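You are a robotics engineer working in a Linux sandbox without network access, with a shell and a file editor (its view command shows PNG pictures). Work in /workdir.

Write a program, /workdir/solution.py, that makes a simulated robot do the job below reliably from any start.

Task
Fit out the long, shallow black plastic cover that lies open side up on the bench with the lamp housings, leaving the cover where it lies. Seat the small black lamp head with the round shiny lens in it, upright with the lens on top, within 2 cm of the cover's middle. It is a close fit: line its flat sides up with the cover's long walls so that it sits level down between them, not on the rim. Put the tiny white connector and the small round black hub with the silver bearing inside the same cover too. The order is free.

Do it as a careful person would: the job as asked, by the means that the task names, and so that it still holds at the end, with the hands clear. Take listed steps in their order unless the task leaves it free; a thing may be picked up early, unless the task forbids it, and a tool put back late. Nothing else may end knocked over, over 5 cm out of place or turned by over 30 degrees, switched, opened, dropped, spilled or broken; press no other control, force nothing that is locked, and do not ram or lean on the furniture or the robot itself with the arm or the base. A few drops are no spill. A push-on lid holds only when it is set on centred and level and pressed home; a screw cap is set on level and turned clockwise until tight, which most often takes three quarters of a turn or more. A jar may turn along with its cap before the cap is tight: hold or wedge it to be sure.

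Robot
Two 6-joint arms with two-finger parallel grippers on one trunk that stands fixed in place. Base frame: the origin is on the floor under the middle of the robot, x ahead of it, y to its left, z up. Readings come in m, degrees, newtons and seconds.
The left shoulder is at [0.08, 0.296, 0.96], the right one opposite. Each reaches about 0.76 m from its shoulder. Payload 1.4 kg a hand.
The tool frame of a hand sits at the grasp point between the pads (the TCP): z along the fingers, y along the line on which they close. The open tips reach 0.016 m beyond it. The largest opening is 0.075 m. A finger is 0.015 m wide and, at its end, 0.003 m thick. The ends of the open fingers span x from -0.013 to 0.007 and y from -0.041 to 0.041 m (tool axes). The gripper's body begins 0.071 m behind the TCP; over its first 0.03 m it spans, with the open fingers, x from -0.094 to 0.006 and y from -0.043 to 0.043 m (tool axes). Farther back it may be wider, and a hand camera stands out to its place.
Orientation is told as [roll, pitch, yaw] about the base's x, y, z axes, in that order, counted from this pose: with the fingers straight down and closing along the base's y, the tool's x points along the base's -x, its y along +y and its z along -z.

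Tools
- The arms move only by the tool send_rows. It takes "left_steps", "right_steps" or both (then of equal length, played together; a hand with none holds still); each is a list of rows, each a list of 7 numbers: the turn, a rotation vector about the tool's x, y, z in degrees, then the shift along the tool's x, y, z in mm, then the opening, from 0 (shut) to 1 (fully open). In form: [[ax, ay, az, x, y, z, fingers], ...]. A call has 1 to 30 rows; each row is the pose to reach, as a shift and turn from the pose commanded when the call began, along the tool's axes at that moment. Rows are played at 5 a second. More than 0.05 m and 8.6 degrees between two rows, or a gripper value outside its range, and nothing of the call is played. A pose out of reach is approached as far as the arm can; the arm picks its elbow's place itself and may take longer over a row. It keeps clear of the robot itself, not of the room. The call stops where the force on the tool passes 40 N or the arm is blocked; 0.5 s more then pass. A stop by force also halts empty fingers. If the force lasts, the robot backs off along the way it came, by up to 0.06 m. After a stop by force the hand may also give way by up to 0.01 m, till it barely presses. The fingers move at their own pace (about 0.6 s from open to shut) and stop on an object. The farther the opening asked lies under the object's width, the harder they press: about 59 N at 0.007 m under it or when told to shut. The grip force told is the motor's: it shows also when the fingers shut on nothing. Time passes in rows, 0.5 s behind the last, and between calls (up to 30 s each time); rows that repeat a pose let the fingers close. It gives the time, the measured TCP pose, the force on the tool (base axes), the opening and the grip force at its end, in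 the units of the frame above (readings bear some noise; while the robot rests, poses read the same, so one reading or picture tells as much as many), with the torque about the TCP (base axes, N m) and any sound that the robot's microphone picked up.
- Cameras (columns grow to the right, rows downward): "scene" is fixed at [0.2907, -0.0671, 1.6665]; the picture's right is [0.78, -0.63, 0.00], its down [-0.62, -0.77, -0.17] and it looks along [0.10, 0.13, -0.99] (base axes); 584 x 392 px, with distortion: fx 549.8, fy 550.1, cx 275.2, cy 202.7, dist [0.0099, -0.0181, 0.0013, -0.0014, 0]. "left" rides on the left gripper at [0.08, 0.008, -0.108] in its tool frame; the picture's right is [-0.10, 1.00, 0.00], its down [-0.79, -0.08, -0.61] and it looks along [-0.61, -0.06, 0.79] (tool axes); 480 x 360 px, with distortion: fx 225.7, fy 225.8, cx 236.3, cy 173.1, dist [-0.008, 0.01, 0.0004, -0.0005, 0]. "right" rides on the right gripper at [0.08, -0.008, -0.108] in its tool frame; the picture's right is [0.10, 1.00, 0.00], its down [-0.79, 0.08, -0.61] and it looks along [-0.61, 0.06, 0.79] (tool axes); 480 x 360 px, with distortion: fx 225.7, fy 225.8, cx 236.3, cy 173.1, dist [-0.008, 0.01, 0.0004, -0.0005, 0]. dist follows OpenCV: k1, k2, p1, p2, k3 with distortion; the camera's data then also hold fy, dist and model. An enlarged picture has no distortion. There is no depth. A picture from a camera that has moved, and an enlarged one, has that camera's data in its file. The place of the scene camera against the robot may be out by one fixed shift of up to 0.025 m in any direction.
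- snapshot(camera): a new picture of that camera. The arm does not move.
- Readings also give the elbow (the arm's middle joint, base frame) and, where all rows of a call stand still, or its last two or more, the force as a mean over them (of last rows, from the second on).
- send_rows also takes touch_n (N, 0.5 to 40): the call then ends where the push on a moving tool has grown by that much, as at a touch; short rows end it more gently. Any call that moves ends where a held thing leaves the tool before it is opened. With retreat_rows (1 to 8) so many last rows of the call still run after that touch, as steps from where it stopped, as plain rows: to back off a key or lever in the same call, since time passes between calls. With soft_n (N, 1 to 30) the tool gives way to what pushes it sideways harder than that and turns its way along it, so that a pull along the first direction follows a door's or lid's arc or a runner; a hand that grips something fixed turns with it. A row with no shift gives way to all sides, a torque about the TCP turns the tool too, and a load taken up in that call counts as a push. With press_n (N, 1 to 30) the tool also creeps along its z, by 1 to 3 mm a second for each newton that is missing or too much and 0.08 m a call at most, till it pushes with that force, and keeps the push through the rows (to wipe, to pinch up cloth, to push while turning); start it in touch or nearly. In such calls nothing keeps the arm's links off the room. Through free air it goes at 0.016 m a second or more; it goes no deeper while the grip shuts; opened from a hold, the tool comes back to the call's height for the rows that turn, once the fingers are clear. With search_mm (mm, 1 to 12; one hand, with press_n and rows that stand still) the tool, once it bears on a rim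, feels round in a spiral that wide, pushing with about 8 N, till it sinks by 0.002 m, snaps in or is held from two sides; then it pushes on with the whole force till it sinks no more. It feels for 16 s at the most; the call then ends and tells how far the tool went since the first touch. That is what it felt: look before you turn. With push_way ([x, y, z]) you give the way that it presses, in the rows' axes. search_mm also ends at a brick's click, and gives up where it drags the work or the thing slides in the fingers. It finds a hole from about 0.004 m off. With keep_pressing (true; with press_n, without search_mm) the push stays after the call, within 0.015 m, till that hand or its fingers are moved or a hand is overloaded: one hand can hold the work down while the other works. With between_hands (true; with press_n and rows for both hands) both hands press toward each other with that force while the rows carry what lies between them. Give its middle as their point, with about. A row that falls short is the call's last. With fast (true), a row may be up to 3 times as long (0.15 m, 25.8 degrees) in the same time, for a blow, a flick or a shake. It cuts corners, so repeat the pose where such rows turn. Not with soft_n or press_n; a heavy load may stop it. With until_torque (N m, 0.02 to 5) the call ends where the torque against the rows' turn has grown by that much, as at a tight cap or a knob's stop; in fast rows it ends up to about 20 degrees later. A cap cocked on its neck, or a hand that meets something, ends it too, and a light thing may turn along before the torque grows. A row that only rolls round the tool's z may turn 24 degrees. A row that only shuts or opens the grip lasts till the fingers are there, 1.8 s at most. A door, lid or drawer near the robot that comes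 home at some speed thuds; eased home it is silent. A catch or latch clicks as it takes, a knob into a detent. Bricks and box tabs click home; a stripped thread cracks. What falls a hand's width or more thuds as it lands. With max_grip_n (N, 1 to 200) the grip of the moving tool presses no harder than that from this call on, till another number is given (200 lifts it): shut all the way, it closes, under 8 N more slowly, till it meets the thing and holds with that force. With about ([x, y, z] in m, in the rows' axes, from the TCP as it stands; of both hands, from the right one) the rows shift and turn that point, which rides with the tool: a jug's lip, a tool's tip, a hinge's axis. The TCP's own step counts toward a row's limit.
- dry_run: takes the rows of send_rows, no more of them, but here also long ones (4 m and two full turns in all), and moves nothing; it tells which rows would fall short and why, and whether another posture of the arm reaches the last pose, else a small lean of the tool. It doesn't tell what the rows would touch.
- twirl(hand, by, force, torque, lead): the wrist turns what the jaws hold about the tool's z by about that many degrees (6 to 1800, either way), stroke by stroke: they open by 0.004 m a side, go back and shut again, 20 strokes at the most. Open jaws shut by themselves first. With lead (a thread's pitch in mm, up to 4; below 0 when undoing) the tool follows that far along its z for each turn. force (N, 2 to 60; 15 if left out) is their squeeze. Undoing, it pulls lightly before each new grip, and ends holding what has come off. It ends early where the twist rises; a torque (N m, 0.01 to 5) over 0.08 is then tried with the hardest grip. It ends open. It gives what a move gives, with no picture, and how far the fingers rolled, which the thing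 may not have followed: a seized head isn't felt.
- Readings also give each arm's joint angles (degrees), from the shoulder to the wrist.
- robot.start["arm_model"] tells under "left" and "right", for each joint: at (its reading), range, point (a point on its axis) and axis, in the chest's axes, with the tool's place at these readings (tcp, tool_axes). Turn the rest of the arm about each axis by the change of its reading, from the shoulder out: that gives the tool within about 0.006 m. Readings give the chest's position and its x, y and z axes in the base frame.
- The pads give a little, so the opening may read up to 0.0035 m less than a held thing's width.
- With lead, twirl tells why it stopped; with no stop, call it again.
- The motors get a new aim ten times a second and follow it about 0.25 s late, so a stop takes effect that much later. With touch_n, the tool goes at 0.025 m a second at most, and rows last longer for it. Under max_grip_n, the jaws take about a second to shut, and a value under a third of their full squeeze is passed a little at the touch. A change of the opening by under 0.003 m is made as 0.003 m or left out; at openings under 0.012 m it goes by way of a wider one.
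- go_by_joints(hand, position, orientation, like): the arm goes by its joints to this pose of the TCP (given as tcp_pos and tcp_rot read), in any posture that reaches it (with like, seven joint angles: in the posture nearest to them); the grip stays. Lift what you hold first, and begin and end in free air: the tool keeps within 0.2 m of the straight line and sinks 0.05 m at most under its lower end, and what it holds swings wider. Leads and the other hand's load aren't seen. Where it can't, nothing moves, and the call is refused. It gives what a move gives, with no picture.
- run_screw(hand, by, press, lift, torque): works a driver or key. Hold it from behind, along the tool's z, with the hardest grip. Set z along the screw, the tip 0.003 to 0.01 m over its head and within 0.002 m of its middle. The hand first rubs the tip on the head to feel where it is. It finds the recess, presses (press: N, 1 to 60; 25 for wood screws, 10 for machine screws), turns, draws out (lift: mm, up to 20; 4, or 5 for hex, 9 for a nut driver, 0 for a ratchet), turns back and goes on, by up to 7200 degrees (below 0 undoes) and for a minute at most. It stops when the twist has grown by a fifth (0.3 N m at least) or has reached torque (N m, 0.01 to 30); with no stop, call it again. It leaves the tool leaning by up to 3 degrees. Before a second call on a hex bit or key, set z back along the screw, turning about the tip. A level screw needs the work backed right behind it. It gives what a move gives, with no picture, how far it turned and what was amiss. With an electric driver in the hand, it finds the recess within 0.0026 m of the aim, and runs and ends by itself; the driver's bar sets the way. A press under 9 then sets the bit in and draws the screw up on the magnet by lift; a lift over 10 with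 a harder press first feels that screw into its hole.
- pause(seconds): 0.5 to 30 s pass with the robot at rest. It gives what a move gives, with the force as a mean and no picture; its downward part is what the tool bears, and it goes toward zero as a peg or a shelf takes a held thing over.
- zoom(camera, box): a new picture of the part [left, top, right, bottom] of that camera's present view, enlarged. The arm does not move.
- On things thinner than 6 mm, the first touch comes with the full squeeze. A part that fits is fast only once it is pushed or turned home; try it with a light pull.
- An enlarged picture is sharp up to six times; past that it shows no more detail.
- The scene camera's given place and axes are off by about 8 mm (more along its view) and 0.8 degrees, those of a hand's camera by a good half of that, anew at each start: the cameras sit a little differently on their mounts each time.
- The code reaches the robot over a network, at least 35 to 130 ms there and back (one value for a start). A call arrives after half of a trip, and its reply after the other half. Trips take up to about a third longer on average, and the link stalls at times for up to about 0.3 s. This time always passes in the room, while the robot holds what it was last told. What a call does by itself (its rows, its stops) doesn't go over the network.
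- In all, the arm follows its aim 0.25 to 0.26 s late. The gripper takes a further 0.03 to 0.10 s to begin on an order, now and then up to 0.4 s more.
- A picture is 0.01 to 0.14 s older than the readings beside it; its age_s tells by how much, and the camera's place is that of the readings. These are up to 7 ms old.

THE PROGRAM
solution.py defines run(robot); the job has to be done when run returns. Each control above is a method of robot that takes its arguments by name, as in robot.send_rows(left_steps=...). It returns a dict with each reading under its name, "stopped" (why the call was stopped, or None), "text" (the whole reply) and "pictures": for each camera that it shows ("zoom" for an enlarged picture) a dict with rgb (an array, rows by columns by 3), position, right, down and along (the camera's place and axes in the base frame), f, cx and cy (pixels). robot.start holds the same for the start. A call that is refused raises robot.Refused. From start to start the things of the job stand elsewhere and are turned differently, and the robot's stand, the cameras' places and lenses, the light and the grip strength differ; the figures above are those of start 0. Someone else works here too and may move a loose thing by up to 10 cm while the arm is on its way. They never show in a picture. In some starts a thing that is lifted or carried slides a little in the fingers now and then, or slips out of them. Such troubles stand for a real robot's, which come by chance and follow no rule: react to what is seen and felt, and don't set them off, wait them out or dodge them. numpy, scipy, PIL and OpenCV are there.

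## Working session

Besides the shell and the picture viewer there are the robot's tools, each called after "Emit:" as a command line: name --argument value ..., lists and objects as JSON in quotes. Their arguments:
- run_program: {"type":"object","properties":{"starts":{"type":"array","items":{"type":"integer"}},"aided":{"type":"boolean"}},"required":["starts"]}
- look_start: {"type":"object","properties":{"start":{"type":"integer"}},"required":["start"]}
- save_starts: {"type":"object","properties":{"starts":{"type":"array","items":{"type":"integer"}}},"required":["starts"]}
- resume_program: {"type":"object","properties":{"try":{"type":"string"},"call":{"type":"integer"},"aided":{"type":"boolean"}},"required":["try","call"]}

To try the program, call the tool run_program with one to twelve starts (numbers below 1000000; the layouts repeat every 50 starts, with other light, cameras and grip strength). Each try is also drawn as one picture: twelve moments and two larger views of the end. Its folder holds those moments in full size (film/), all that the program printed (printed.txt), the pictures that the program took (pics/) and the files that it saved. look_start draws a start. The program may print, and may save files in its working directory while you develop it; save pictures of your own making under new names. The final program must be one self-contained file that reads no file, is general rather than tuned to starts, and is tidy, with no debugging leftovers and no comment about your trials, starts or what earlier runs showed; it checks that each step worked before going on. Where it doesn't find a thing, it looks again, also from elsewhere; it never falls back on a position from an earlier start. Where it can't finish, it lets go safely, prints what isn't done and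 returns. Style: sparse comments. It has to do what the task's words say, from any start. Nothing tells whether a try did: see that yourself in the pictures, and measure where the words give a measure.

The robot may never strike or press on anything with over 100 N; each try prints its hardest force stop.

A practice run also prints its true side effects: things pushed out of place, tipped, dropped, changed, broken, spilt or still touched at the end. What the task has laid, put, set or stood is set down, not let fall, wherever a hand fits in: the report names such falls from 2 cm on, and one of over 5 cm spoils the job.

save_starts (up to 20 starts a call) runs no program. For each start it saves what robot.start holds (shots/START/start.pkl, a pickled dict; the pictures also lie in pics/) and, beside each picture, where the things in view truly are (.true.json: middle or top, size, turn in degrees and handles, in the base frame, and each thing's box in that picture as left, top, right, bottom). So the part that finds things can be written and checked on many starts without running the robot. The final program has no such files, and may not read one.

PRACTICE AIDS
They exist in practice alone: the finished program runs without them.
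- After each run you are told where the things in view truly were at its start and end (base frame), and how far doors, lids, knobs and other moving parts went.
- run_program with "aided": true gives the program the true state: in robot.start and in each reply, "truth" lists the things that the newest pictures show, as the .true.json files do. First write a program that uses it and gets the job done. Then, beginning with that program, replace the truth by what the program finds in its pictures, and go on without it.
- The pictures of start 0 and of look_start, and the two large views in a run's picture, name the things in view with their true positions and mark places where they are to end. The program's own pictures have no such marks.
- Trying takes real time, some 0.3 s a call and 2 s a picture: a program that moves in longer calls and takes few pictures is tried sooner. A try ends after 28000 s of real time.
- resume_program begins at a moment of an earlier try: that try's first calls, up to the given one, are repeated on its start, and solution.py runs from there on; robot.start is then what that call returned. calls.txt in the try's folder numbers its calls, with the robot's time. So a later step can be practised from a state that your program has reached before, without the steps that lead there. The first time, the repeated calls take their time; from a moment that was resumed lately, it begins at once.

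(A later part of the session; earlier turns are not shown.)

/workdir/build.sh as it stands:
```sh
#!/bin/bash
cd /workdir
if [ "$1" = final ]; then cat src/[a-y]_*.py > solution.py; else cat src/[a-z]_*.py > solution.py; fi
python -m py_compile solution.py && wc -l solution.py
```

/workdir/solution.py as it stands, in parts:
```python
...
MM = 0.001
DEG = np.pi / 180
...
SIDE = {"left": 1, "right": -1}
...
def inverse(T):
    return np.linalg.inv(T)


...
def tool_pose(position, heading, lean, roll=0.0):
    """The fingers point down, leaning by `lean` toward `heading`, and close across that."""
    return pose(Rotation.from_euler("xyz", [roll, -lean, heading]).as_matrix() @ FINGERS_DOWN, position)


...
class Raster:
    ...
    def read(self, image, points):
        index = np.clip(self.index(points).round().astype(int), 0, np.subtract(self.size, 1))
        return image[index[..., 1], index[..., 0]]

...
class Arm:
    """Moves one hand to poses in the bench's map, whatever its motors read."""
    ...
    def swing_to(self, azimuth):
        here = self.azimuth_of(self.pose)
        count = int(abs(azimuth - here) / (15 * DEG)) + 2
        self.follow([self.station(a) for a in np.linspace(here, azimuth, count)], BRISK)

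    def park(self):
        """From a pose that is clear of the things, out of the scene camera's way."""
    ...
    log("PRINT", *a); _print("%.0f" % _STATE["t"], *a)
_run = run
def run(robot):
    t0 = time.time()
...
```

```bash
cd /workdir && cat src/c_vision.py
```

```text
# ---------------------------------------------------------------- pictures

def blurred(image, sigma):
    return cv2.GaussianBlur(image, (0, 0), sigma)


def disc(radius):
    return cv2.getStructuringElement(cv2.MORPH_ELLIPSE, (2 * int(radius) + 1,) * 2)


class View:
    """A picture without distortion, and the pose of the camera that took it."""

    def __init__(self, rgb, f, centre, T, times=1):
        self.rgb, self.f, self.centre, self.T = rgb.astype(np.float32), f, np.asarray(centre), T
        self.size, self.times = rgb.shape[1::-1], times
        self.light = np.log(self.rgb @ np.full(3, 1 / 3, np.float32) + 8)
        self.doubt = spread()
        self.slopes = {}

    @classmethod
    def of(cls, picture):
        axes = Rotation.from_matrix(np.c_[picture["right"], picture["down"], picture["along"]]).as_matrix()
        rgb, f, cx, cy = picture["rgb"], picture["f"], picture["cx"] - 0.5, picture["cy"] - 0.5
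        if "dist" in picture:
            lens, ideal = (np.array([[f, 0, cx], [0, fy, cy], [0, 0, 1]]) for fy in (picture.get("fy", f), f))
            maps = cv2.initUndistortRectifyMap(lens, np.array(picture["dist"], float), None, ideal,
                                               rgb.shape[1::-1], cv2.CV_32FC1)
            rgb = cv2.remap(rgb, *maps, cv2.INTER_CUBIC, borderMode=cv2.BORDER_REPLICATE)
        return cls(rgb, f, (cx, cy), pose(axes, picture["position"]))

    @property
    def eye(self):
        return self.T[:3, 3]

    def project(self, points):
        local = apply(inverse(self.T), points)
        return local[..., :2] / np.maximum(local[..., 2:], 0.01) * self.f + self.centre

    def shows(self, points, margin=2):
        pixels = self.project(points)
        return np.all((pixels > margin) & (pixels < np.subtract(self.size, 1 + margin)), axis=-1)

    def rays(self, pixels):
        return np.insert((pixels - self.centre) / self.f, 2, 1, axis=-1) @ self.T[:3, :3].T

    def on_level(self, pixels, z):
        rays = self.rays(pixels)
        return self.eye + rays * (z - self.eye[2]) / np.minimum(rays[..., 2:], -1e-3)

    def homography(self, z):
        """From (x, y) on the level plane at height z to pixels."""
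        back = inverse(self.T)[:3]
        lens = np.array([[self.f, 0, self.centre[0]], [0, self.f, self.centre[1]], [0, 0, 1]])
        return lens @ np.c_[back[:, 0], back[:, 1], back[:, 2] * z + back[:, 3]]

    @cached_property
    def whiteness(self):
        """Like the light, but less for what is yellowish, such as the bench's wood."""
        red, _, blue = cv2.split(np.log(self.rgb + 8))
        return blue - 2.5 * np.maximum(red - blue, 0)

    def slope(self, sigma, white):
        sigma = 0.7 * 1.5 ** int(np.clip(round(np.log(sigma / 0.7) / np.log(1.5)), 0, 6))
        if (sigma, white) not in self.slopes:
            soft = blurred(self.whiteness if white else self.light, sigma)
            parts = [cv2.Sobel(soft, -1, *order, scale=sigma / 8) for order in ((1, 0), (0, 1))]
            self.slopes[sigma, white] = cv2.merge(parts)
        return self.slopes[sigma, white]

    def silhouette(self, shape, T):
        mask = np.zeros(self.size[::-1], np.uint8)
        for solid in shape.solids:
            cv2.fillConvexPoly(mask, cv2.convexHull(self.project(apply(T, solid)).round().astype(np.int32)), 1)
        return mask


def tints(rgb):
    """How much more blue than yellow, and more green than red, a colour is."""
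    red, green, blue = cv2.split(np.log(rgb + 8))
    return blue - (red + green) / 2, green - red


def zoom(robot, camera, box):
    return View.of(robot.zoom(camera=camera, box=[int(v) for v in box])["pictures"]["zoom"])


def close_up(robot, camera, view, shape, T, margin):
    """An enlarged picture of a thing that `view` shows, or the view itself if there is no gain."""
    pixels = view.project(apply(T, np.concatenate(shape.solids)))
    pad = margin * view.f / distance(view.T, T)
    ends = np.array([pixels.min(0) - pad, pixels.max(0) + pad]) / view.times
    size = np.array(view.size) / view.times
    half = np.maximum((ends[1] - ends[0]) / size, 1 / 6).max() * size / 2
    if half[0] > 0.48 * size[0]:
        return view
    middle = np.clip(ends.mean(0), half, size - half)
    near = zoom(robot, camera, [*(middle - half), *(middle + half)])
    near.T, near.doubt = view.T, view.doubt
    return near


def stitched(whole, tiles, times):
    """One sharp picture from enlarged parts, each brought to the exposure of the whole."""
    size, f, centre = np.multiply(whole.size, times), whole.f * times, (whole.centre + 0.5) * times - 0.5
    coarse = cv2.resize(whole.rgb, size)
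    total, weight = coarse * 1e-3, np.full(size[::-1], 1e-3, np.float32)
    for tile in tiles:
        scale = f / tile.f
        corner = centre - scale * tile.centre
        low = np.maximum(corner, 0).astype(int)
        high = np.minimum(corner + scale * np.array(tile.size), size).astype(int)
        region = np.s_[low[1]:high[1], low[0]:high[0]]
        inset = cv2.distanceTransform(np.pad(np.ones(np.subtract(tile.size[::-1], 4), np.uint8), 2), cv2.DIST_L2, 3)
        part, share = (cv2.warpAffine(image, np.c_[scale * np.eye(2), corner - low], high - low)
                       for image in (tile.rgb, inset))
        usable = (share > 2) & (part[..., 1] < 200) & (coarse[region][..., 1] < 200)
        gain = (coarse[region][..., 1][usable].sum() + 1) / (part[..., 1][usable].sum() + 1)
        burnt = part.max(2, keepdims=True) > 245
        total[region] += np.where(burnt, np.maximum(part * gain, coarse[region]), part * gain) * share[..., None]
        weight[region] += share
    return View(total / weight[..., None], f, centre, whole.T, times)


def mosaic(robot, camera, times):
    whole = View.of(robot.snapshot(camera=camera)["pictures"][camera])
    size = np.array(whole.size)
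    part = size * 1.07 / times
    corners = [(size - part) * (i, j) / (times - 1) for j in range(times) for i in range(times)]
    return stitched(whole, [zoom(robot, camera, [*corner, *(corner + part)]) for corner in corners], times)


class Raster:
    """A top-down grid over the space in front of the robot."""

    def __init__(self, cell):
        self.cell, self.origin = cell, np.array([0.16, -0.5])
        self.size = (round(0.8 / cell), round(1.2 / cell))
        self.to_metres = np.array([[cell, 0, self.origin[0]], [0, cell, self.origin[1]], [0, 0, 1]])

    def index(self, points):
        return (np.asarray(points)[..., :2] - self.origin) / self.cell

    def position(self, index):
        return self.origin + np.asarray(index) * self.cell

    def read(self, image, points):
        index = np.clip(self.index(points).round().astype(int), 0, np.subtract(self.size, 1))
        return image[index[..., 1], index[..., 0]]

    def rectify(self, view, image, z, outside=None):
        border = {"borderMode": cv2.BORDER_REPLICATE} if outside is None else {"borderValue": outside}
        return cv2.warpPerspective(image, view.homography(z) @ self.to_metres, self.size,
                                   flags=cv2.INTER_LINEAR | cv2.WARP_INVERSE_MAP, **border)

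    def smooth(self, view, image, z):
        pixels_per_cell = self.cell * view.f / (view.eye[2] - z)
        return self.rectify(view, blurred(image, max(0.5, 0.4 * pixels_per_cell)), z)

    def seen(self, view, z):
        return self.project(view, np.ones(view.size[::-1], np.uint8), z)

    def project(self, view, mask, z):
        """The cells at height z that fall on a picture's mask."""
        u, v = np.arange(view.size[0]), np.arange(view.size[1])[:, None]
        right, down, along = view.T[2, :3]
        falling = (u - view.centre[0]) * right + (v - view.centre[1]) * down + view.f * along < -0.1 * view.f
        return self.rectify(view, (mask & falling).astype(np.uint8), z, outside=0) > 0

    def outline(self, T, outline):
        mask = np.zeros(self.size[::-1], np.uint8)
        corners = self.index(apply(T, at_height(outline, 0) * MM))
        return cv2.fillConvexPoly(mask, corners.round().astype(np.int32), 1) > 0


FINE, COARSE = Raster(0.8 * MM), Raster(2 * MM)


# ---------------------------------------------------------------- matching shapes

def light_outline(view, corners, T):
    """The edges of a convex white thing as this view sees them: its silhouette."""
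    order = cv2.convexHull(view.project(apply(T, corners)).astype(np.float32), clockwise=True, returnPoints=False)
    points = corners[order.ravel()] / MM
    return Shape([Edge(a, b, 1) for a, b in zip(points, np.roll(points, -1, 0))], [], piece=3, white=True)


def visible_edges(view, shape, T, others=()):
    middles = apply(T, shape.edges.mean(1))
    rays, along = apply(inverse(T), view.eye) - shape.edges.mean(1), shape.edges[:, 1] - shape.edges[:, 0]
    facing = np.sum(rays * shape.normals, 1) * np.linalg.norm(along, axis=1) / np.linalg.norm(np.cross(rays, along), axis=1)
    visible = view.shows(middles, 5) & (shape.seen[:, 0] <= facing) & (facing <= shape.seen[:, 1])
    for other, where in [(shape, T), *others]:
        visible &= ~other.hides(where, middles, view.eye)
    return visible


def edge_scores(view, shape, visible, poses, blur):
    """For each pose, how clearly the picture shows the shape's edges there (up to 1)."""
    edges, signs = shape.edges[visible], shape.signs[visible]
    local = (inverse(view.T) @ poses)[:, :3].astype(np.float32)
    x, y, z = (local @ np.insert(edges.reshape(-1, 3), 3, 1, axis=1).T.astype(np.float32)).transpose(1, 0, 2)
    u, v = x / z * float(view.f) + float(view.centre[0]), y / z * float(view.f) + float(view.centre[1])
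    run_u, run_v = u[:, 1::2] - u[:, ::2], v[:, 1::2] - v[:, ::2]
    slope = view.slope(blur * view.f / np.linalg.norm(poses[0, :3, 3] - view.eye), shape.white)
    found = sum(cv2.remap(slope, u[:, ::2] + share * run_u, v[:, ::2] + share * run_v, cv2.INTER_LINEAR)
                for share in (0.1, 0.3, 0.5, 0.7, 0.9)) / 5
    lengths = np.hypot(run_u, run_v) + 1e-6
    across = (found[..., 0] * run_v - found[..., 1] * run_u) / lengths
    contrast = np.where(signs == 0, np.abs(across), across * signs)
    return (contrast / (np.abs(contrast) + (0.15 if shape.white else 0.04))) @ lengths[0] / (lengths[0].sum() + 1e-9)


def search(score, T, cov, trust=150):
    """The likeliest pose near T and its score, by sampling that narrows down from the covariance."""
    random = np.random.default_rng(0)
    values, axes = np.linalg.eigh(cov)
    basis = (axes * np.sqrt(np.abs(values)))[:, values > 1e-10]
    best, scatter = np.zeros(basis.shape[1]), np.eye(basis.shape[1]) * 1.5
    for count, blur in [(300, 1.5), (150, 1.5), (150, 1.0), (100, 1.0), (80, 1.0), (80, 0.7)] + [(60, 0.7)] * 4:
        trials = np.r_[[best], random.multivariate_normal(best, scatter, count * len(best))]
        scores = score(nudged(T, trials @ basis.T), blur * MM)
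        order = np.argsort(0.5 * np.square(trials).sum(1) - trust * scores)
        best, elite = trials[order[0]], trials[order[:6 * len(best)]]
        scatter = (elite - best).T @ (elite - best) / len(elite) + 0.05 * scatter
    return nudged(T, basis @ best), scores[order[0]]


def match(view, shape, T, cov, others):
    visible = visible_edges(view, shape, T, others)
    if visible.sum() < 10:
        return T, 0.0
    return search(lambda poses, blur: edge_scores(view, shape, visible, poses, blur), T, cov)


def fit(view, name, T, cov, others=()):
    """The thing's pose in the view, and its score; 0 where too little of it shows."""
    if name != "connector":
        return match(view, SHAPES[name], T, cov, others)
    flat = match(view, light_outline(view, SHAPES[name].solids[0], T), T, cov, others)
    if flat[1] > 0.6:
        return flat
    T, score = match(view, light_outline(view, CONNECTOR_ON_SIDE, T), T, cov, others)
    return max(flat, (T, score - 0.05), key=second)


# ---------------------------------------------------------------- finding things

def peaks(image, count, radius):
    image = image.astype(np.float32)
    for _ in range(count):
        _, value, _, where = cv2.minMaxLoc(image)
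        if value <= 0:
            return
        yield where
        cv2.circle(image, where, int(radius), 0, -1)


def mean_over(image, mask):
    return cv2.filter2D(image, -1, mask.astype(np.float32) / mask.sum())


def light_discs(view, z, radius, area):
    """Places where a light disc of that radius lies in a dark ring."""
    x, y = np.mgrid[-16:17, -16:17] * COARSE.cell
    r, angle = np.hypot(x, y), np.arctan2(x, y)
    light = COARSE.smooth(view, view.light, z)
    sectors = [abs(wrapped(angle - k * np.pi / 2)) < np.pi / 4 for k in range(4)]
    steps = [mean_over(light, sector & (r < radius - MM) & (r > radius / 3))
             - mean_over(light, sector & (abs(r - radius - 4 * MM) < 2 * MM)) for sector in sectors]
    return [COARSE.position(p) for p in peaks((np.mean(steps, 0) + np.min(steps, 0)) * area, 3, 10)]


def white_specks(view, area):
    """Places where a white thing about a centimetre wide lies on something darker."""
    white = cv2.morphologyEx(FINE.smooth(view, np.exp(view.whiteness), BENCH + 5 * MM), cv2.MORPH_CLOSE, disc(2))
    small, large = (cv2.morphologyEx(white, cv2.MORPH_OPEN, disc(radius)) for radius in (4, 11))
    standing_out = blurred(cv2.resize(small - large, COARSE.size, interpolation=cv2.INTER_AREA), 2)
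    return [COARSE.position(p) for p in peaks(standing_out * area, 3, 8)]


def bluish_oblongs(view, half_x, half_y, area, band=12 * MM):
    """Places and turns at which an oblong is bluer than a band on each of its sides."""
    blueness = tints(COARSE.smooth(view, view.rgb, BENCH + 15 * MM))[0]
    image = blurred(np.clip(blueness - np.median(blueness[area]), 0, 0.1), 1)[::2, ::2]
    cell = 2 * COARSE.cell
    reach = int(np.hypot(half_x + band, half_y + band) / cell)
    y, x = np.mgrid[-reach:reach + 1, -reach:reach + 1] * cell
    yaws, scores = np.arange(48) * np.pi / 48, []
    for yaw in yaws:
        u, v = x * np.cos(yaw) + y * np.sin(yaw), y * np.cos(yaw) - x * np.sin(yaw)
        inside = (abs(u) < half_x) & (abs(v) < half_y)
        around = (abs(u) < half_x + band) & (abs(v) < half_y + band) & ~inside
        sides = np.array([mean_over(image, around & side) for side in (u > half_x, u < -half_x, v > half_y, v < -half_y)])
        scores.append(mean_over(image, inside) - (sides.mean(0) + sides.max(0)) / 2)
    best = np.argmax(scores, 0)
    return [(COARSE.position(2 * np.array(p)), yaws[best[p[1], p[0]]])
            for p in peaks(np.max(scores, 0) * area[::2, ::2], 3, half_y / cell)]


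def guesses(view, name, area):
    """Rough poses at which the thing may lie."""
    if name == "cover":
        return [upright(*xy, yaw + flip) for xy, yaw in bluish_oblongs(view, 99 * MM, 35 * MM, area) for flip in (0, np.pi)]
    if name == "connector":
        return [upright(*xy, yaw * DEG) for xy in white_specks(view, area) for yaw in range(0, 180, 30)]
    if name == "hub":
        return [upright(*xy, 0) for xy in light_discs(view, BENCH + 29 * MM, 11 * MM, area)]
    return [upright(*xy, yaw * DEG) for xy in light_discs(view, BENCH + 52 * MM, 20.6 * MM, area) for yaw in (0, 30, 60)]
```

```bash
cd /workdir && cat src/d_bench.py; cat dev/edit.py dev/sm.sh dev/lg.sh dev/t3.py; ls runs | tail -20
```

```text
# ---------------------------------------------------------------- the bench

def grown(mask, radius):
    return cv2.dilate(mask.astype(np.uint8), disc(radius)) > 0


def shrunk(mask, radius):
    return ~grown(~mask, radius)


def blobs(mask):
    """The connected parts of a mask, largest first."""
    count, labels, stats, _ = cv2.connectedComponentsWithStats(mask.astype(np.uint8), connectivity=4)
    return [labels == k + 1 for k in np.argsort(-stats[1:, cv2.CC_STAT_AREA])[:min(count - 1, 8)]]


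def hull(mask):
    points = cv2.findNonZero(mask.astype(np.uint8))
    return cv2.fillConvexPoly(np.zeros(mask.shape, np.uint8), cv2.convexHull(points), 1) > 0


def gaps_to(mask):
    return cv2.distanceTransform((~mask).astype(np.uint8), cv2.DIST_L2, 5).clip(0, 500) * COARSE.cell


def borders(light, seen, middle):
    """The mat's longest straight border and the two square to it: the cells inside each, and its length."""
    cells = np.stack(np.meshgrid(*map(np.arange, COARSE.size)), -1) - middle
    slope = np.dstack(np.gradient(blurred(light, 1))[::-1])
    steep = seen & (np.linalg.norm(slope, axis=2) > 0.07)
    points, rising = cells[steep], slope[steep] / np.linalg.norm(slope[steep], axis=1, keepdims=True)
    normals, offsets = circle(1, n=720), np.arange(20, 300)
    votes = np.array([np.histogram(points[rising @ normal > 0.95] @ normal, offsets)[0] for normal in normals])
    lengths = votes.max(1)
    ways = [max((lengths.argmax() + quarter + np.arange(-3, 4)) % 720, key=lengths.take) for quarter in (0, 180, -180)]
    return [(cells @ normals[k] < offsets[votes[k].argmax()], lengths[k] * COARSE.cell) for k in ways]


class Bench:
    """The mat as the scene camera shows it: its extent, its speckle and what stands on it."""

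    def __init__(self, view):
        light = FINE.smooth(view, view.light, BENCH)
        self.speckle = light - blurred(light, 16)
        grain = cv2.resize(np.abs(blurred(light, 1.3) - blurred(light, 5)), COARSE.size, interpolation=cv2.INTER_AREA)
        grainy = cv2.medianBlur((grain > 0.012).astype(np.uint8), 13) > 0
        self.seen = shrunk(COARSE.seen(view, BENCH), 1)
        colour = blurred(COARSE.smooth(view, view.rgb, BENCH), 1.2)
        channels = [*tints(colour), np.log(colour.mean(2) + 8)]
        dark = channels[2] < np.percentile(channels[2][self.seen & grainy], 60)
        blue, green, light = (c - np.median(c[self.seen & grainy & dark]) for c in channels)
        plain = (abs(blue) < 0.1) & (abs(green) < 0.07) & (light < 0.8) & self.seen
        mats = blobs(shrunk(plain & grainy, 5))
        if not mats:
            raise Setback("the bench's mat is not in view")
        lines = borders(np.minimum(light, 1.2), self.seen, np.argwhere(mats[0]).mean(0)[::-1])
        surely, likely = (np.all([inside | (length < least) for inside, length in lines], 0) for least in (0.22, 0.06))
        self.mat = hull(grown(mats[0] & surely, 7) & plain) & surely
        cardboard = grown(shrunk((green < -0.22) & self.seen, 4), 18)
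        self.outskirts = grown(self.mat, 70) & grown(likely, 15) & ~cardboard
        self.coloured = grown(shrunk(((abs(blue) > 0.2) | (abs(green) > 0.15)) & self.mat & self.seen, 2), 3)
        self.usable = self.mat & self.seen

    def leave_out(self, mask):
        self.usable = shrunk(self.mat & self.seen & ~self.coloured & ~mask, 1)

    def render(self, view):
        """The speckle as this view should show it, and where that is known."""
        big = np.array([[3, 0, 1], [0, 3, 1], [0, 0, 1]]) @ view.homography(BENCH)
        picture = cv2.warpPerspective(self.speckle, big @ FINE.to_metres, (3 * view.size[0], 3 * view.size[1]))
        known = cv2.warpPerspective(self.usable.astype(np.uint8), view.homography(BENCH) @ COARSE.to_metres, view.size)
        pixels = np.stack(np.meshgrid(*map(np.arange, view.size)), -1)
        steep = (pixels - view.centre) @ view.T[2, :2] / view.f + view.T[2, 2] < -0.2
        return cv2.resize(picture, view.size, interpolation=cv2.INTER_AREA), (known > 0) & steep


def detail(image, mask):
    weight = mask.astype(np.float32)
    fine, broad = (blurred(image * weight, sigma) / (blurred(weight, sigma) + 1e-3) for sigma in (1.0, 5.0))
    return (fine - broad) * weight


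def matched_patches(view, bench, hidden, reach, half=14):
    """Points of the mat, and the pixels at which the view shows them."""
    expected, known = bench.render(view)
    known &= ~hidden
    expected, picture = detail(expected, known), detail(view.light, known if reach < 12 else ~hidden)
    picture = np.pad(picture, reach)
    filled = cv2.blur(known.astype(np.float32), (2 * half + 1,) * 2)[half:-half:10, half:-half:10] > 0.7
    spots = np.argwhere(filled) * 10 + half
    here, there = [], []
    for y, x in spots[::1 + len(spots) // 200]:
        window = picture[y - half:y + half + 1 + 2 * reach, x - half:x + half + 1 + 2 * reach]
        match = cv2.matchTemplate(window, expected[y - half:y + half + 1, x - half:x + half + 1], cv2.TM_CCOEFF_NORMED)
        _, top, _, (i, j) = cv2.minMaxLoc(match)
        if top > 0.55 and 0 < min(i, j) and max(i, j) < 2 * reach:
            before, after = match[[j, j - 1], [i - 1, i]], match[[j, j + 1], [i + 1, i]]
            here.append((x, y))
            there.append(np.array([x + i, y + j]) - reach + (before - after) / (2 * (before + after - 2 * top) - 1e-9))
    return view.on_level(np.reshape(here, (-1, 2)), BENCH), np.reshape(there, (-1, 2))


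def locate(view, bench, hidden):
    """Corrects the view's pose and doubt by the mat's speckle. Tells whether that worked."""
    prior, doubt, twist = view.T, view.doubt, np.zeros(6)
    stiffness, random = np.linalg.inv(doubt), np.random.default_rng(0)
    unsure = np.sqrt(doubt[:3, :3].trace() + doubt[3:, 3:].trace() / 0.2**2) * view.f
    for reach in ((50, 16, 6, 4) if unsure > 16 else (26, 8, 4) if unsure > 6 else (11, 4)):
        points, pixels = matched_patches(view, bench, hidden, reach)
        if len(points) < 12:
            break
        noise = max(1.0, reach / 14)
        now = view.project(points)
        moved = [apply(inverse(T), points) for T in nudged(prior, twist + 1e-5 * np.eye(6))]
        slopes = np.stack([p[:, :2] / p[:, 2:] * view.f + view.centre - now for p in moved], -1) / 1e-5
        wanted = pixels - now + slopes @ twist

        def solve(chosen, noise=noise, slopes=slopes, wanted=wanted):
            J, r = slopes[chosen].reshape(-1, 6) / noise, wanted[chosen].ravel() / noise
            cov = np.linalg.inv(J.T @ J + stiffness)
            x = cov @ J.T @ r
            return x, cov, np.linalg.norm(slopes @ x - wanted, axis=1) < 1.5 * noise

        agree = max((solve(random.choice(len(points), 4))[2] for _ in range(150 if reach > 6 else 20)), key=np.sum)
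        for _ in range(3):
            twist, cov, agree = solve(agree)
        if agree.sum() < max(12, 0.25 * len(points)):
            break
        view.T = nudged(prior, twist)
    else:
        view.doubt = cov + spread(tilt=0.15, yaw=0.15, across=0.3, height=0.3)
        return True
    view.T = prior
    return False


class Housings:
    """Where the tall dark-blue lamp housings stand, or may stand unseen behind one."""

    def __init__(self):
        self.blue, self.clear = (np.zeros(COARSE.size[::-1], bool) for _ in range(2))

    @property
    def mask(self):
        mask = self.blue & ~self.clear
        return mask & grown(shrunk(mask, 9), 15)

    def add(self, view, bench, hidden):
        size = np.array(view.size) // view.times
        blueness = blurred(tints(cv2.resize(view.rgb, size, interpolation=cv2.INTER_AREA))[0], 1.2)
        on_mat = COARSE.seen(view, BENCH) & bench.usable
        blueness -= np.median(COARSE.rectify(view, cv2.resize(blueness, view.size), BENCH)[on_mat]) if on_mat.any() else 0
        free = ~cv2.resize(hidden.astype(np.uint8), size).astype(bool)
        shapes = np.zeros(size[::-1], bool)
        for blob in blobs(shrunk((blueness > 0.14) & free, 2)):
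            if (blueness[blob] > 0.22).sum() > 100:
                shapes |= hull(grown(blob, 3))
        shapes = cv2.resize(shapes.astype(np.uint8), view.size) > 0
        self.blue |= COARSE.project(view, shapes, BENCH + 5 * MM)
        self.clear |= shrunk(COARSE.project(view, ~shapes & ~hidden, BENCH + 5 * MM), 2)


def edit(p,*pairs):
    p='/workdir/src/'+p;s=open(p).read()
    for a,b in pairs:
        if isinstance(a,tuple): i=s.index(a[0]); a=s[i:s.index(a[1],i)] if a[1] else s[i:]
        assert s.count(a)==1,(p,a,s.count(a)); s=s.replace(a,b)
    open(p,'w').write(s)
#!/bin/bash
# summary of runs: sm.sh 016
for d in /workdir/runs/$1_start*; do echo "== $(basename $d)"; grep -h "PLAN\|PRINT\|LETGO\|STOPPED\|SOUND\|END\|real\|Error" $d/log.txt | sed 's/  */ /g; s/\[ /[/g; s/ \]/]/g; s/connector/con/' | awk '/PLAN/{print $1,$2,$3,$4,$6,$10,$11,$12,$13,$14,$15,$16,$18; next} /END cover/{next} {print}' | sed 's/| true \[[^]]*\]//' | cut -c1-150; done
#!/bin/bash
# usage: lg.sh run t0 t1 [grep -v pattern]
awk -v a=$2 -v b=$3 '$1>=a && $1<=b' /workdir/runs/$1/log.txt | grep -v "${4:-locate True}" | sed 's/  */ /g; s/\[ /[/g; s/ \]/]/g; s/connector/con/' | cut -c1-190
from lib import *
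class Rb: pass
def fake(s):
    TR=truth(s);r=Rb();r.start=pickle.load(open(f'../shots/{s}/start.pkl','rb'))
    sc=Scene(r);w=View.of(r.start['pictures']['scene']);v=stitched(w,[],3)
    b=Bench(v);sc.bench=b
    for n in('cover','lamp','hub','connector'): sc.things[n]=upright(*TR[n]['centre'][:2],TR[n]['yaw']*DEG)
    b.coloured=COARSE.outline(upright(*TR['tape']['centre'][:2],0),circle(35)) if 'tape' in TR else b.coloured&False
    for h in TR['housings']: sc.housings.blue|=COARSE.outline(upright(*h['centre'][:2],h['yaw']*DEG),oblong(h['size'][0]*500,h['size'][1]*500))
    b.usable=b.mat
    return sc,[Arm(r,'left'),Arm(r,'right')]
if __name__=='__main__':
  for s in [int(a) for a in sys.argv[1:]] or range(40):
    sc,arms=fake(s);o='%2d'%s;t0=time.time();rel=set()
    for k in range(6):
        todo=[n for n in PARTS if not sc.is_done(n)]
        if not todo: break
        p=next_plan(sc,arms,todo)
        if p is None: o+=' | NONE '+str(todo);break
        if not p.onto: rel.add(p.name)
        G=sc.things[p.name]@p.hold
        sc.things[p.name]=sc.things['cover']@p.spot if p.onto else p.spot
        E=sc.things[p.name]@p.hold
        if p.onto and p.name=='connector': sc.things[p.name][2,3]=BENCH+FLOOR
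        o+=' | %s %s %.1f L%d s%.1f/%.1f %s%s'%(p.name[:3],p.arm.hand[0],p.cost,round(-angles_of(G)[1]/DEG),p.arm.strain(G),p.arm.strain(E),np.round(p.spot[:3,3]*1000).astype(int) if p.onto else 'RELAY',' HIGH' if p.height>OVER_RIM else '')
    print(o,'t%.0f'%(time.time()-t0),flush=True)
020_start16
020_start2
020_start20
020_start29
020_start3
020_start31
020_start32
021_start10
021_start12
021_start25
021_start31
021_start34
021_start36
021_start37
021_start5
021_start6
021_start65
021_start7
021_start9
022_start7
```

```bash
cd /workdir && cat runs/022_start7/printed.txt | cut -c1-900 | head -40; ls runs/022_start7; cat /tmp/exp.py
```

```text
{'stopped': None, 'text': "right hand would fall short: row 2, 3, 4 (row 2: the arm would meet the robot's body; short by 0.013 m and 0.0 degrees; no clear posture reaches the last pose from here; it does with the tool turned by [-11.0, 10.0, 1.0] degrees about the base axes)", 'right hand would fall short': "row 2, 3, 4 (row 2: the arm would meet the robot's body; short by 0.013 m and 0.0 degrees; no clear posture reaches the last pose from here; it does with the tool turned by [-11.0, 10.0, 1.0] degrees about the base axes)"}
{'stopped': None, 'text': 'every row is in reach', 'every row is in reach': ''}
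{'stopped': None, 'text': 'right hand would fall short: row 2, 3 (row 2: the arm is stretched; short by 0.267 m and 0.0 degrees; another posture of the arm reaches the last pose)', 'right hand would fall short': 'row 2, 3 (row 2: the arm is stretched; short by 0.267 m and 0.0 degrees; another posture of the arm reaches the last pose)'}
calls.txt
film
film.png
printed.txt
solution.py

def _run(robot):
    global OFF_WALL
    job = Job(robot)
    for arm in job.arms:
        arm.park(); arm.calibrate()
    job.scene.survey()
    for k, (pre, relax) in enumerate([(4, 1), (0, 1), (4, 0), (0, 0), (4, 1), (0, 1), (4, 0), (0, 0)]):
        OFF_WALL = pre * DEG
        def let_go(self):
            arm = self.arm
            def rec(tag):
                self.look("cover") if arm.load else robot.snapshot(camera=arm.hand)
                log("EXP", pre, relax, tag, ps(raised(self.scene.in_cover(arm.pose @ arm.grip), .75)), _tr("lamp").split("]", 1)[1], "F", _STATE["last"].get(arm.hand + "_wrist_force"))
            log("EXP hand", np.degrees(angles_of(self.scene.in_cover(arm.pose))))
            rec("held")
            if relax:
                arm.relax(); rec("relaxed")
            self.scene.things[self.name] = arm.pose @ arm.grip
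            arm.load = None
            arm.set_jaws(arm.opening + self.grip.release); rec("open")
        Errand.let_go = let_go
        planner = Planner(job.scene, "lamp")
        planner.seats = lambda: [(0, job.scene.things["cover"] @ upright(6 * MM, 0, 0, RIB))]
        errand = Errand(job.scene, planner.best(job.arms, job.scene.things["lamp"], planner.seats(), "cover"))
        try:
            errand.run()
        except Setback as e:
            print(e); errand.give_up()
        errand.withdraw(); job.scene.survey()
        log("EXP end", ps(raised(job.scene.in_cover(job.scene.things["lamp"]), .75)), _tr("lamp").split("]", 1)[1])
```

```bash
cd /workdir && dev/sm.sh 021 | sed -n 1,200p
```

```text
== 021_start10
58.5 PLAN con right 2.2 r[0. -5. 47.2] cover [-49.1 14.6 4.6] 0.038
 110.7 LETGO con [-49.9 13. 8.5] r[-0.8 -15.3 -93.]  yaw -171.0 tilt 0 z [4. 10.] rel [-49.7 13. 7.]
119.8 PLAN hub right 2.4 r[0. -45. 47.8] cover [-44. -9. 13.] 0.038
 172.9 LETGO hub [-44. -9.8 12.6] r[-0.5 0.2 -126.1]  yaw 144.0 tilt 18 z [1. 40.] rel [-42.4 -14.2 20.]
182.1 PLAN lamp left 2.3 r[0. -45. -24.9] cover [8.2 -0. 13.] 0.038
 223.7 LETGO lamp [8.6 3.6 14.] r[-0.7 3.8 -90.5]  yaw -81.0 tilt 7 z [10. 72.] rel [7. 6. 41.]
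234.4 PLAN lamp left 2.1 r[11.4 -45.2 -89.7] cover [8. 0. 13.] 0.038
 280.3 LETGO lamp [6.4 4.9 14.7] r[-1.1 4.4 -90.9]  yaw -81.0 tilt 5 z [11. 71.] rel [8.9 5.8 41.]
290.9 PLAN lamp left 2.0 r[13.1 -44.7 -90.8] cover [7.7 0. 13.] 0.038
 335.2 LETGO lamp [6.8 4.6 14.] r[0.2 5.4 -90.3]  yaw -82.0 tilt 8 z [9. 72.] rel [4.8 5.4 41.]
 345.6 PRINT done
 345.6 END con  yaw -172.0 tilt 0 z [4. 10.] rel [-49.8 12. 7.]
 345.6 END hub  yaw 141.0 tilt 17 z [1. 39.] rel [-46.5 -14.7 20.]
 345.6 END lamp  yaw -82.0 tilt 8 z [9. 72.] rel [4.8 5.4 41.]
 345.6 real 595.0262722969055 calls 377
== 021_start12
55.4 PLAN con left 1.8 r[0. -5. -98.4] cover [-48.9 -14.6 4.6] 0.038
 110.5 LETGO con [-48.3 -14.5 5.7] r[-1. 16.7 -93.5]  yaw -149.0 tilt 0 z [4. 10.] rel [-48.9 -15.8 7.]
121.3 PLAN hub left 1.0 r[-0. -25. 21.7] cover [-44. 9. 13.] 0.038
 165.0 LETGO hub [-44. 8.7 13.2] r[-0.1 0. 38.]  yaw 85.0 tilt 18 z [1. 39.] rel [-44.9 14.3 20.]
174.7 PLAN lamp left 1.4 r[0. -30. 52.6] cover [5.8 -0. 13.] 0.038
 199.2 STOPPED stopped in row 1 (left hand): the held thing left the tool; the commanded pose is now the measured one
 199.2 PRINT the lamp is not in the hand
207.3 PLAN lamp left 1.6 r[0. -35. -33.6] cover [5.9 0. 13.] 0.038
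 257.3 LETGO lamp [6. -3.8 14.4] r[-5.7 -0. -0.5]  yaw 35.0 tilt 3 z [12. 70.] rel [7.9 -4.3 41.]
 266.9 PRINT done
 266.9 END con  yaw -150.0 tilt 0 z [4. 10.] rel [-48.3 -15. 7.]
 266.9 END hub  yaw 85.0 tilt 17 z [1. 39.] rel [-44.9 14.3 20.]
 266.9 END lamp  yaw 35.0 tilt 3 z [12. 70.] rel [7.9 -4.3 41.]
 266.9 real 487.1848089694977 calls 256
== 021_start25
59.1 PLAN con left 6.5 r[0. -5. -87.7] cover [24.7 -12. 15.5] 0.038
 120.0 LETGO con [25.4 -13.4 11.4] r[-0.1 35.1 -86.9]  yaw 127.0 tilt 0 z [4. 10.] rel [25.1 -12.7 7.]
131.2 PLAN hub left 1.8 r[0. -45. -49.8] cover [-44. -9. 13.] 0.038
 148.8 PRINT the hub is not where it was
157.9 PLAN hub left 1.9 r[0. -45. -44.7] cover [-44. -9. 13.] 0.038
 207.4 LETGO hub [-44.3 -7.3 13.1] r[1.1 0.3 158.9]  yaw 41.0 tilt 17 z [3. 38.] rel [-45.3 -14.7 20.]
218.8 PLAN lamp right 0.8 r[0. -30. 33.5] cover [7.6 -0. 13.] 0.038
 267.5 LETGO lamp [7.3 -3.8 14.1] r[5. 0. -179.2]  yaw -56.0 tilt 2 z [12. 70.] rel [8.1 -4.1 41.]
 276.9 PRINT done
 276.9 END con  yaw 127.0 tilt 0 z [4. 10.] rel [25.7 -11.9 7.]
 276.9 END hub  yaw 41.0 tilt 17 z [3. 38.] rel [-43.9 -14.4 20.]
 276.9 END lamp  yaw -56.0 tilt 3 z [11. 70.] rel [8.1 -4.1 41.]
 276.9 real 514.6063237190247 calls 248
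== 021_start31
57.4 PLAN hub left 6.9 r[0. -50. -47.3] cover [-45.6 -8. 12.9] 0.038
 117.9 LETGO hub [-45.3 -8.1 14.2] r[-3.8 -3.6 -165.]  yaw 83.0 tilt 17 z [4. 37.] rel [-45.7 -13.7 20.]
128.3 PLAN con left 10.8 r[0. -40. -10.6] cover [24.3 18.6 12.] 0.038
 199.9 LETGO con [25.1 18.4 12.2] r[2. 10.4 -66.5]  yaw 117.0 tilt 0 z [4. 10.] rel [24.6 21.2 7.]
209.7 PLAN lamp left 3.4 r[-0. -50. -55.9] cover [7.2 -0. 13.] 0.038
 253.3 LETGO lamp [4. -3.2 13.3] r[-1.1 -4.3 -89.9]  yaw -96.0 tilt 6 z [10. 71.] rel [2.7 -5.7 41.]
 263.3 PRINT done
 263.3 END con  yaw 117.0 tilt 0 z [4. 10.] rel [24.6 21.2 7.]
 263.3 END hub  yaw 83.0 tilt 17 z [4. 37.] rel [-46.7 -13.8 20.]
 263.3 END lamp  yaw -96.0 tilt 6 z [10. 71.] rel [2.7 -5.7 41.]
 263.3 real 504.4386465549469 calls 219
== 021_start34
60.0 PLAN con right 2.7 r[0. -10. 96.2] cover [-49.1 19.4 4.4] 0.038
 83.3 PRINT the con is not where it was
93.2 PLAN con right 3.0 r[-0. -20. 97.1] cover [-49. 17. 3.] 0.038
 152.5 LETGO con [-48.7 15.8 2.6] r[-0.3 -0.9 91.5]  yaw -134.0 tilt 0 z [4. 10.] rel [-48.8 17.7 7.]
162.0 PLAN hub left 1.6 r[-0. -30. -21.9] cover [-44. -9. 13.] 0.038
 209.0 LETGO hub [-46.5 -9.1 13.5] r[-1. 0. -25.3]  yaw 39.0 tilt 18 z [3. 38.] rel [-45.3 -14.1 20.]
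220.3 PLAN lamp right 3.0 r[0. -20. 47.2] cover [8.4 0. 13.] 0.074
 270.9 LETGO lamp [8.1 -3.5 13.7] r[-4.3 0.3 -1.1]  yaw 135.0 tilt 9 z [8. 73.] rel [9.2 -7.8 41.]
280.8 PLAN lamp right 4.1 r[8.4 -19.5 -49.8] cover [8.3 0. 13.] 0.038
 324.5 LETGO lamp [7.8 -3.7 12.3] r[-5.1 0.1 0.4]  yaw 138.0 tilt 3 z [12. 72.] rel [5.7 -1.4 42.]
334.3 PLAN lamp right 4.1 r[21.3 -17.1 -53.9] cover [8.3 0. 13.] 0.038
 354.8 PRINT the lamp is not where it was
364.9 PLAN lamp right 4.6 r[28.7 -19. -60.4] cover [7.8 -0. 13.] 0.038
 387.3 STOPPED stopped in row 4 (right hand): the force on the tool passed its limit at 44 N (the readings are from after the stop); the commanded pos
 387.3 PRINT the right arm stopped: stopped in row 4 (right hand): the force on the tool passed its limit at 44 N (the readings are from after the sto
396.5 PLAN lamp right 4.3 r[31.5 -17.1 -56.3] cover [7.7 0. 13.] 0.038
 425.4 PRINT the right hand does not get to its place
435.2 PLAN hub left 4.0 r[-0. -35. -48.] cover [-44. -9. 13.] 0.038
 467.6 PRINT the left hand does not get to its place
478.8 PLAN hub left 3.6 r[-2.7 -27.2 -46.7] cover [-44. -9. 13.] 0.038
 512.8 STOPPED stopped in row 3 (left hand): the held thing left the tool; the commanded pose is now the measured one
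 512.8 PRINT the hub is not in the hand
 523.3 PRINT done
 523.3 END con  yaw -72.0 tilt 98 z [5. 19.] rel [-61.8 12.1 12.]
 523.3 END hub  yaw 33.0 tilt 26 z [-1. 39.] rel [-41.6 -15.5 19.]
 523.3 END lamp  yaw 137.0 tilt 28 z [1. 77.] rel [10.9 -13.1 39.]
 523.3 real 771.6370513439178 calls 498
== 021_start36
60.2 PLAN con left 1.6 r[0. -15. -59.] cover [-49. -16.1 3.4] 0.038
 84.6 PRINT the con is not where it was
93.9 PLAN con left 2.2 r[0. -5. -39.4] cover [-49.1 -14.6 4.6] 0.038
 155.2 LETGO con [-48.4 -14.1 5.7] r[-0. 15.4 -87.4]  yaw -40.0 tilt 0 z [4. 10.] rel [-46.8 -15.8 7.]
164.9 PLAN hub left 0.9 r[0. -25. -19.] cover [-44. 9. 13.] 0.038
 234.3 LETGO hub [-43.6 8.8 12.8] r[0.2 -0.1 95.7]  yaw -71.0 tilt 18 z [2. 39.] rel [-42.8 13.7 21.]
244.2 PLAN lamp right 1.0 r[0. -30. 48.1] cover [8.2 0. 13.] 0.038
 288.3 LETGO lamp [6.6 -4.8 13.1] r[4.9 0. -179.7]  yaw 50.0 tilt 5 z [10. 71.] rel [7.3 -5.6 41.]
 297.6 PRINT done
 297.6 END con  yaw -40.0 tilt 0 z [4. 10.] rel [-46.8 -15.8 7.]
 297.6 END hub  yaw -71.0 tilt 18 z [2. 39.] rel [-41.4 13.6 21.]
 297.6 END lamp  yaw 50.0 tilt 5 z [10. 71.] rel [7.3 -5.6 41.]
 297.6 real 546.6856434345245 calls 279
== 021_start37
56.2 PLAN con right 6.7 r[0. -5. 96.2] cover [25.1 11.5 15.9] 0.038
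 85.2 PRINT the con is not where it was
96.5 PLAN con right 7.3 r[0. -5. 90.8] cover [25.2 11.5 15.9] 0.038
 162.2 LETGO con [26. 12.2 14.3] r[1. -40.7 -88.]  yaw -146.0 tilt 0 z [4. 10.] rel [27.7 14. 7.]
173.1 PLAN hub left 3.0 r[-0. -50. -30.] cover [-44. 9. 13.] 0.038
 219.9 LETGO hub [-45.4 9.2 13.5] r[0.9 -0.3 -133.1]  yaw 67.0 tilt 18 z [4. 37.] rel [-46.2 13.8 21.]
229.4 PLAN lamp left 1.1 r[0. -35. -42.1] cover [6.2 0. 13.] 0.038
 268.4 LETGO lamp [4.2 4.4 13.3] r[-4.9 0.4 179.5]  yaw -25.0 tilt 4 z [11. 71.] rel [5.1 5.7 41.]
 277.7 PRINT done
 277.7 END con  yaw -146.0 tilt 0 z [4. 10.] rel [28.1 13.1 7.]
 277.7 END hub  yaw 66.0 tilt 18 z [4. 37.] rel [-46.2 13.8 21.]
 277.7 END lamp  yaw -25.0 tilt 5 z [11. 71.] rel [5.1 5.7 41.]
 277.7 real 520.710550069809 calls 245
== 021_start5
57.9 PLAN con right 1.7 r[-0. -5. 122.8] cover [-48.9 14.6 4.6] 0.038
 117.0 LETGO con [-47.2 13. 6.2] r[0.5 -18.4 -88.2]  yaw 154.0 tilt 0 z [4. 10.] rel [-47.2 10. 7.]
126.3 PLAN hub left 8.2 r[0. -45. -44.9] cover [-44. 9. 13.] 0.038
 188.2 LETGO hub [-44.7 8.6 13.7] r[-0.2 -0.1 -43.]  yaw 173.0 tilt 10 z [7. 37.] rel [-45. 12.3 22.]
199.2 PLAN lamp right 1.9 r[0. -45. 57.4] cover [9.1 0. 13.] 0.038
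 228.7 STOPPED stopped in row 7 (right hand): the held thing left the tool; the commanded pose is now the measured one
 228.7 PRINT the right arm stopped: stopped in row 7 (right hand): the held thing left the tool; the commanded pose is now the measured one
 229.8 PRINT the lamp is not in the hand
238.3 PLAN lamp right 1.3 r[0. -40. 61.7] cover [9.9 0. 13.] 0.038
 279.5 LETGO lamp [12.4 3.5 17.1] r[3.4 -2. 0.6]  yaw 152.0 tilt 11 z [8. 78.] rel [12.4 6.6 43.]
288.9 PLAN lamp right 1.2 r[-9.6 -40. 68.7] cover [9.9 -0. 13.] 0.038
 331.6 LETGO lamp [11.4 4.4 14.8] r[5. -1. 0.4]  yaw 153.0 tilt 4 z [11. 71.] rel [11.6 5.9 41.]
 340.9 PRINT done
 340.9 END con  yaw 154.0 tilt 10 z [4. 13.] rel [-46.6 7.7 8.]
 340.9 END hub  yaw 174.0 tilt 10 z [6. 37.] rel [-45.3 14. 22.]
 340.9 END lamp  yaw 153.0 tilt 4 z [11. 71.] rel [11.6 5.9 41.]
 340.9 real 588.1384649276733 calls 335
== 021_start6
59.5 PLAN con left 2.2 r[0. -5. 2.] cover [-48.5 20.8 5.6] 0.038
 111.7 LETGO con [-49.1 20.8 6.9] r[-0.4 -24.9 83.]  yaw 130.0 tilt 0 z [4. 10.] rel [-48.2 18. 7.]
122.0 PLAN hub left 1.5 r[0. -40. 11.] cover [-44. -9. 13.] 0.038
 169.4 LETGO hub [-43.6 -9. 13.2] r[0.1 -0.2 42.3]  yaw -83.0 tilt 18 z [1. 40.] rel [-42.2 -13.4 21.]
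179.4 PLAN lamp right 1.2 r[0. -25. 52.2] cover [9.5 0. 13.] 0.038
 221.2 LETGO lamp [10.2 -3. 13.] r[5. -0.3 -179.]  yaw -42.0 tilt 7 z [9. 72.] rel [10.4 -5.3 41.]
 230.9 PRINT done
 230.9 END con  yaw 130.0 tilt 0 z [4. 10.] rel [-47.5 18.6 7.]
 230.9 END hub  yaw -83.0 tilt 18 z [1. 40.] rel [-42.2 -13.4 20.]
 230.9 END lamp  yaw -42.0 tilt 7 z [9. 72.] rel [10.4 -5.3 41.]
 230.9 real 422.9505307674408 calls 210
== 021_start65
59.7 PLAN con right 1.5 r[0. -10. -10.7] cover [-48.9 16.1 3.5] 0.038
 109.1 LETGO con [-49.1 14.9 4.6] r[0.7 -5.5 -86.9]  yaw 144.0 tilt 0 z [4. 10.] rel [-48.2 17. 7.]
118.7 PLAN hub left 10.5 r[0. -50. -54.9] cover [-44. -9. 13.] 0.038
 189.4 LETGO hub [-43.1 -9.1 13.6] r[0.9 -1.4 -9.5]  yaw 2.0 tilt 19 z [1. 40.] rel [-45.8 -12.3 21.]
200.6 PLAN lamp right 1.4 r[0. -40. 27.] cover [7.7 -0. 13.] 0.038
 246.7 LETGO lamp [9.3 3.7 13.2] r[5.4 -0.1 0.5]  yaw 141.0 tilt 3 z [11. 70.] rel [11.1 5.4 41.]
 256.0 PRINT done
 256.0 END con  yaw 144.0 tilt 0 z [4. 10.] rel [-49.6 17.1 7.]
 256.0 END hub  yaw 2.0 tilt 19 z [1. 40.] rel [-46.6 -13. 21.]
 256.0 END lamp  yaw 141.0 tilt 3 z [11. 70.] rel [11.1 5.4 41.]
 256.0 real 480.9808738231659 calls 226
== 021_start7
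61.4 PLAN con right 1.9 r[0. -5. -64.3] cover [-48.9 15.4 4.1] 0.038
 112.8 LETGO con [-50.6 17.1 5.1] r[1.7 9. 95.4]  yaw -20.0 tilt 0 z [4. 10.] rel [-49.2 17.9 7.]
122.1 PLAN hub left 1.5 r[0. -40. 25.1] cover [-44. -9. 13.] 0.038
 171.2 LETGO hub [-44.5 -8.8 13.8] r[-0.3 0.3 -115.]  yaw -38.0 tilt 19 z [3. 39.] rel [-43.7 -12.7 21.]
182.5 PLAN lamp right 1.4 r[-0. -35. 46.] cover [8.5 -0. 13.] 0.038
 199.1 PRINT the lamp is not where it was
209.3 PLAN lamp right 1.6 r[0. -35. 44.] cover [8.8 -0. 13.] 0.038
 241.8 PRINT the right hand does not get to its place
253.1 PLAN lamp right 1.6 r[0. -40. 45.] cover [8.9 0. 13.] 0.038
 288.1 PRINT the right hand does not get to its place
299.6 PLAN lamp right 1.6 r[0. -40. 45.] cover [9. 0. 13.] 0.038
 331.7 PRINT the right hand does not get to its place
343.2 PLAN lamp right 1.6 r[0. -40. 45.4] cover [8.9 -0. 13.] 0.038
 377.0 PRINT the right hand does not get to its place
388.3 PLAN lamp right 1.6 r[0. -40. 45.7] cover [8.9 -0. 13.] 0.038
 419.6 PRINT the right hand does not get to its place
430.9 PLAN lamp right 1.6 r[0. -40. 45.8] cover [9. 0. 13.] 0.038
 464.1 PRINT the right hand does not get to its place
475.3 PLAN lamp right 1.6 r[0. -40. 45.4] cover [8.9 0. 13.] 0.038
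 507.7 PRINT the right hand does not get to its place
519.1 PLAN lamp right 1.6 r[0. -40. 45.1] cover [9.1 0. 13.] 0.038
 555.0 PRINT the right hand does not get to its place
566.2 PLAN lamp right 1.4 r[-0. -40. 45.6] cover [9.2 0. 13.] 0.038
 602.4 PRINT the right hand does not get to its place
 613.7 PRINT not done: lamp
 613.7 END con  yaw -20.0 tilt 0 z [4. 10.] rel [-50.1 17.5 7.]
 613.7 END hub  yaw -38.0 tilt 19 z [3. 39.] rel [-43.7 -12.7 21.]
 613.7 END lamp  yaw 135.0 tilt 0 z [0. 56.]
 613.7 real 798.6935548782349 calls 603
== 021_start9
57.9 PLAN con right 3.2 r[0. -15. 68.2] cover [-49.1 -15.3 3.8] 0.038
 118.8 LETGO con [-49. -16.2 5.] r[0.4 -10. 94.1]  yaw 0.0 tilt 0 z [4. 10.] rel [-47.5 -11.5 7.]
128.8 PLAN hub left 1.5 r[-0. -35. -32.9] cover [-44. 9. 13.] 0.038
 155.1 PRINT the fingers get no sound grip on the hub
163.3 PLAN hub left 1.6 r[0. -35. -17.6] cover [-44. 9. 13.] 0.038
 187.7 STOPPED stopped in row 3 (left hand): the held thing left the tool; the commanded pose is now the measured one
 187.7 PRINT the left arm stopped: stopped in row 3 (left hand): the held thing left the tool; the commanded pose is now the measured one
 206.6 LETGO hub [-244.5 -102.1 1.1] r[0.1 0. 93.2]  yaw 60.0 tilt 0 z [0. 22.]
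214.6 PLAN hub left 1.7 r[-0. -35. -47.3] cover [-44. 9. 13.] 0.038
 262.9 LETGO hub [-43.3 9.4 14.4] r[1.1 -0.3 107.1]  yaw 73.0 tilt 18 z [2. 39.] rel [-42.8 13.8 20.]
274.1 PLAN lamp right 1.3 r[0. -35. 83.5] cover [7.8 0. 13.] 0.038
 321.7 LETGO lamp [7.6 -3.2 15.1] r[0.8 3.6 86.9]  yaw -5.0 tilt 4 z [11. 71.] rel [7.3 -4.5 41.]
 331.1 PRINT done
 331.1 END con  yaw 0.0 tilt 0 z [4. 10.] rel [-46.3 -11.3 7.]
```

```bash
cd /workdir && cat > /tmp/exp_body.py <<'EOF'

def _run(robot):
    import re, json
    arms = [Arm(robot, h) for h in SIDE]
    for a in arms: a.park()
    out = []
    for arm in arms[1:]:
        arm.swing_to(20 * DEG)
        for y in (-0.2, -0.12, -0.06, 0.0, 0.05, 0.1, 0.15, 0.2):
            for heading in (-30, 0, 25, 50, 75, 100):
                for lean in (5, 25, 45, 60):
                    xs = np.linspace(0.40, 0.176, 29)
                    Ts = [tool_pose((0.40, y, 0.86), heading * DEG, lean * DEG)] + [tool_pose((x, y, 0.77), heading * DEG, lean * DEG) for x in xs]
                    moves = [inverse(arm.command) @ T for T in Ts]
                    rows = [[*Rotation.from_matrix(M[:3, :3]).as_rotvec(degrees=True).tolist(), *(M[:3, 3] / MM).tolist(), 1.0] for M in moves]
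                    try:
                        r = robot.dry_run(**{arm.hand + "_steps": rows})["text"]
                    except robot.Refused as e:
                        r = "REFUSED " + str(e)
                    out.append((arm.hand, y, heading, lean, r))
    json.dump(out, open("body.json", "w"))
EOF
./build.sh && python3 - <<'EOF'
s=open('/workdir/solution.py').read()
s=s.replace("_run = run\n", open('/tmp/exp_body.py').read()+"\n")
open('/workdir/solution.py','w').write(s)
EOF
tail -35 solution.py | head -8
```

```text
1640 solution.py
_print = print
def print(*a):
    log("PRINT", *a); _print("%.0f" % _STATE["t"], *a)

def _run(robot):
    import re, json
    arms = [Arm(robot, h) for h in SIDE]
    for a in arms: a.park()
```

Emit:
run_program --starts '[0]' --aided true

```text
start 0: the program ran to its end; ended at 34 s after 197 calls; force stops 0; side effects: none; picture: runs/023_start0/film.png
truly, at the start (base frame, m): lamp head middle [0.399, 0.064, 0.778], turned -99.0 degrees; black yoke cover middle [0.616, 0.008, 0.761], turned 133.0 degrees; dropped connector middle [0.316, 0.04, 0.753], turned 118.0 degrees; red-dot spindle hub middle [0.489, 0.156, 0.761], turned 139.0 degrees; insulating tape middle [0.382, 0.184, 0.759], turned 45.0 degrees; red-dot hub bearing middle [0.489, 0.156, 0.775], slid to 0.0 (shut 0.0, open 0.007); black lamp housing middle [0.713, 0.167, 0.845], turned 31.0 degrees; black lamp housing middle [0.63, 0.564, 0.845], turned 55.0 degrees
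truly, at the end (base frame, m): lamp head middle [0.399, 0.064, 0.778], turned -99.0 degrees; black yoke cover middle [0.616, 0.008, 0.761], turned 133.0 degrees; dropped connector middle [0.316, 0.04, 0.753], turned 118.0 degrees; red-dot spindle hub middle [0.489, 0.156, 0.761], turned 139.0 degrees; black lamp housing middle [0.63, 0.564, 0.845], turned 55.0 degrees; insulating tape middle [0.382, 0.184, 0.759], turned 45.0 degrees
truly, parts that move: red-dot hub bearing slides from 0 (shut) to 7 (open) mm: 0 at the start, 0 to 0 on the way, 0 at the end
```

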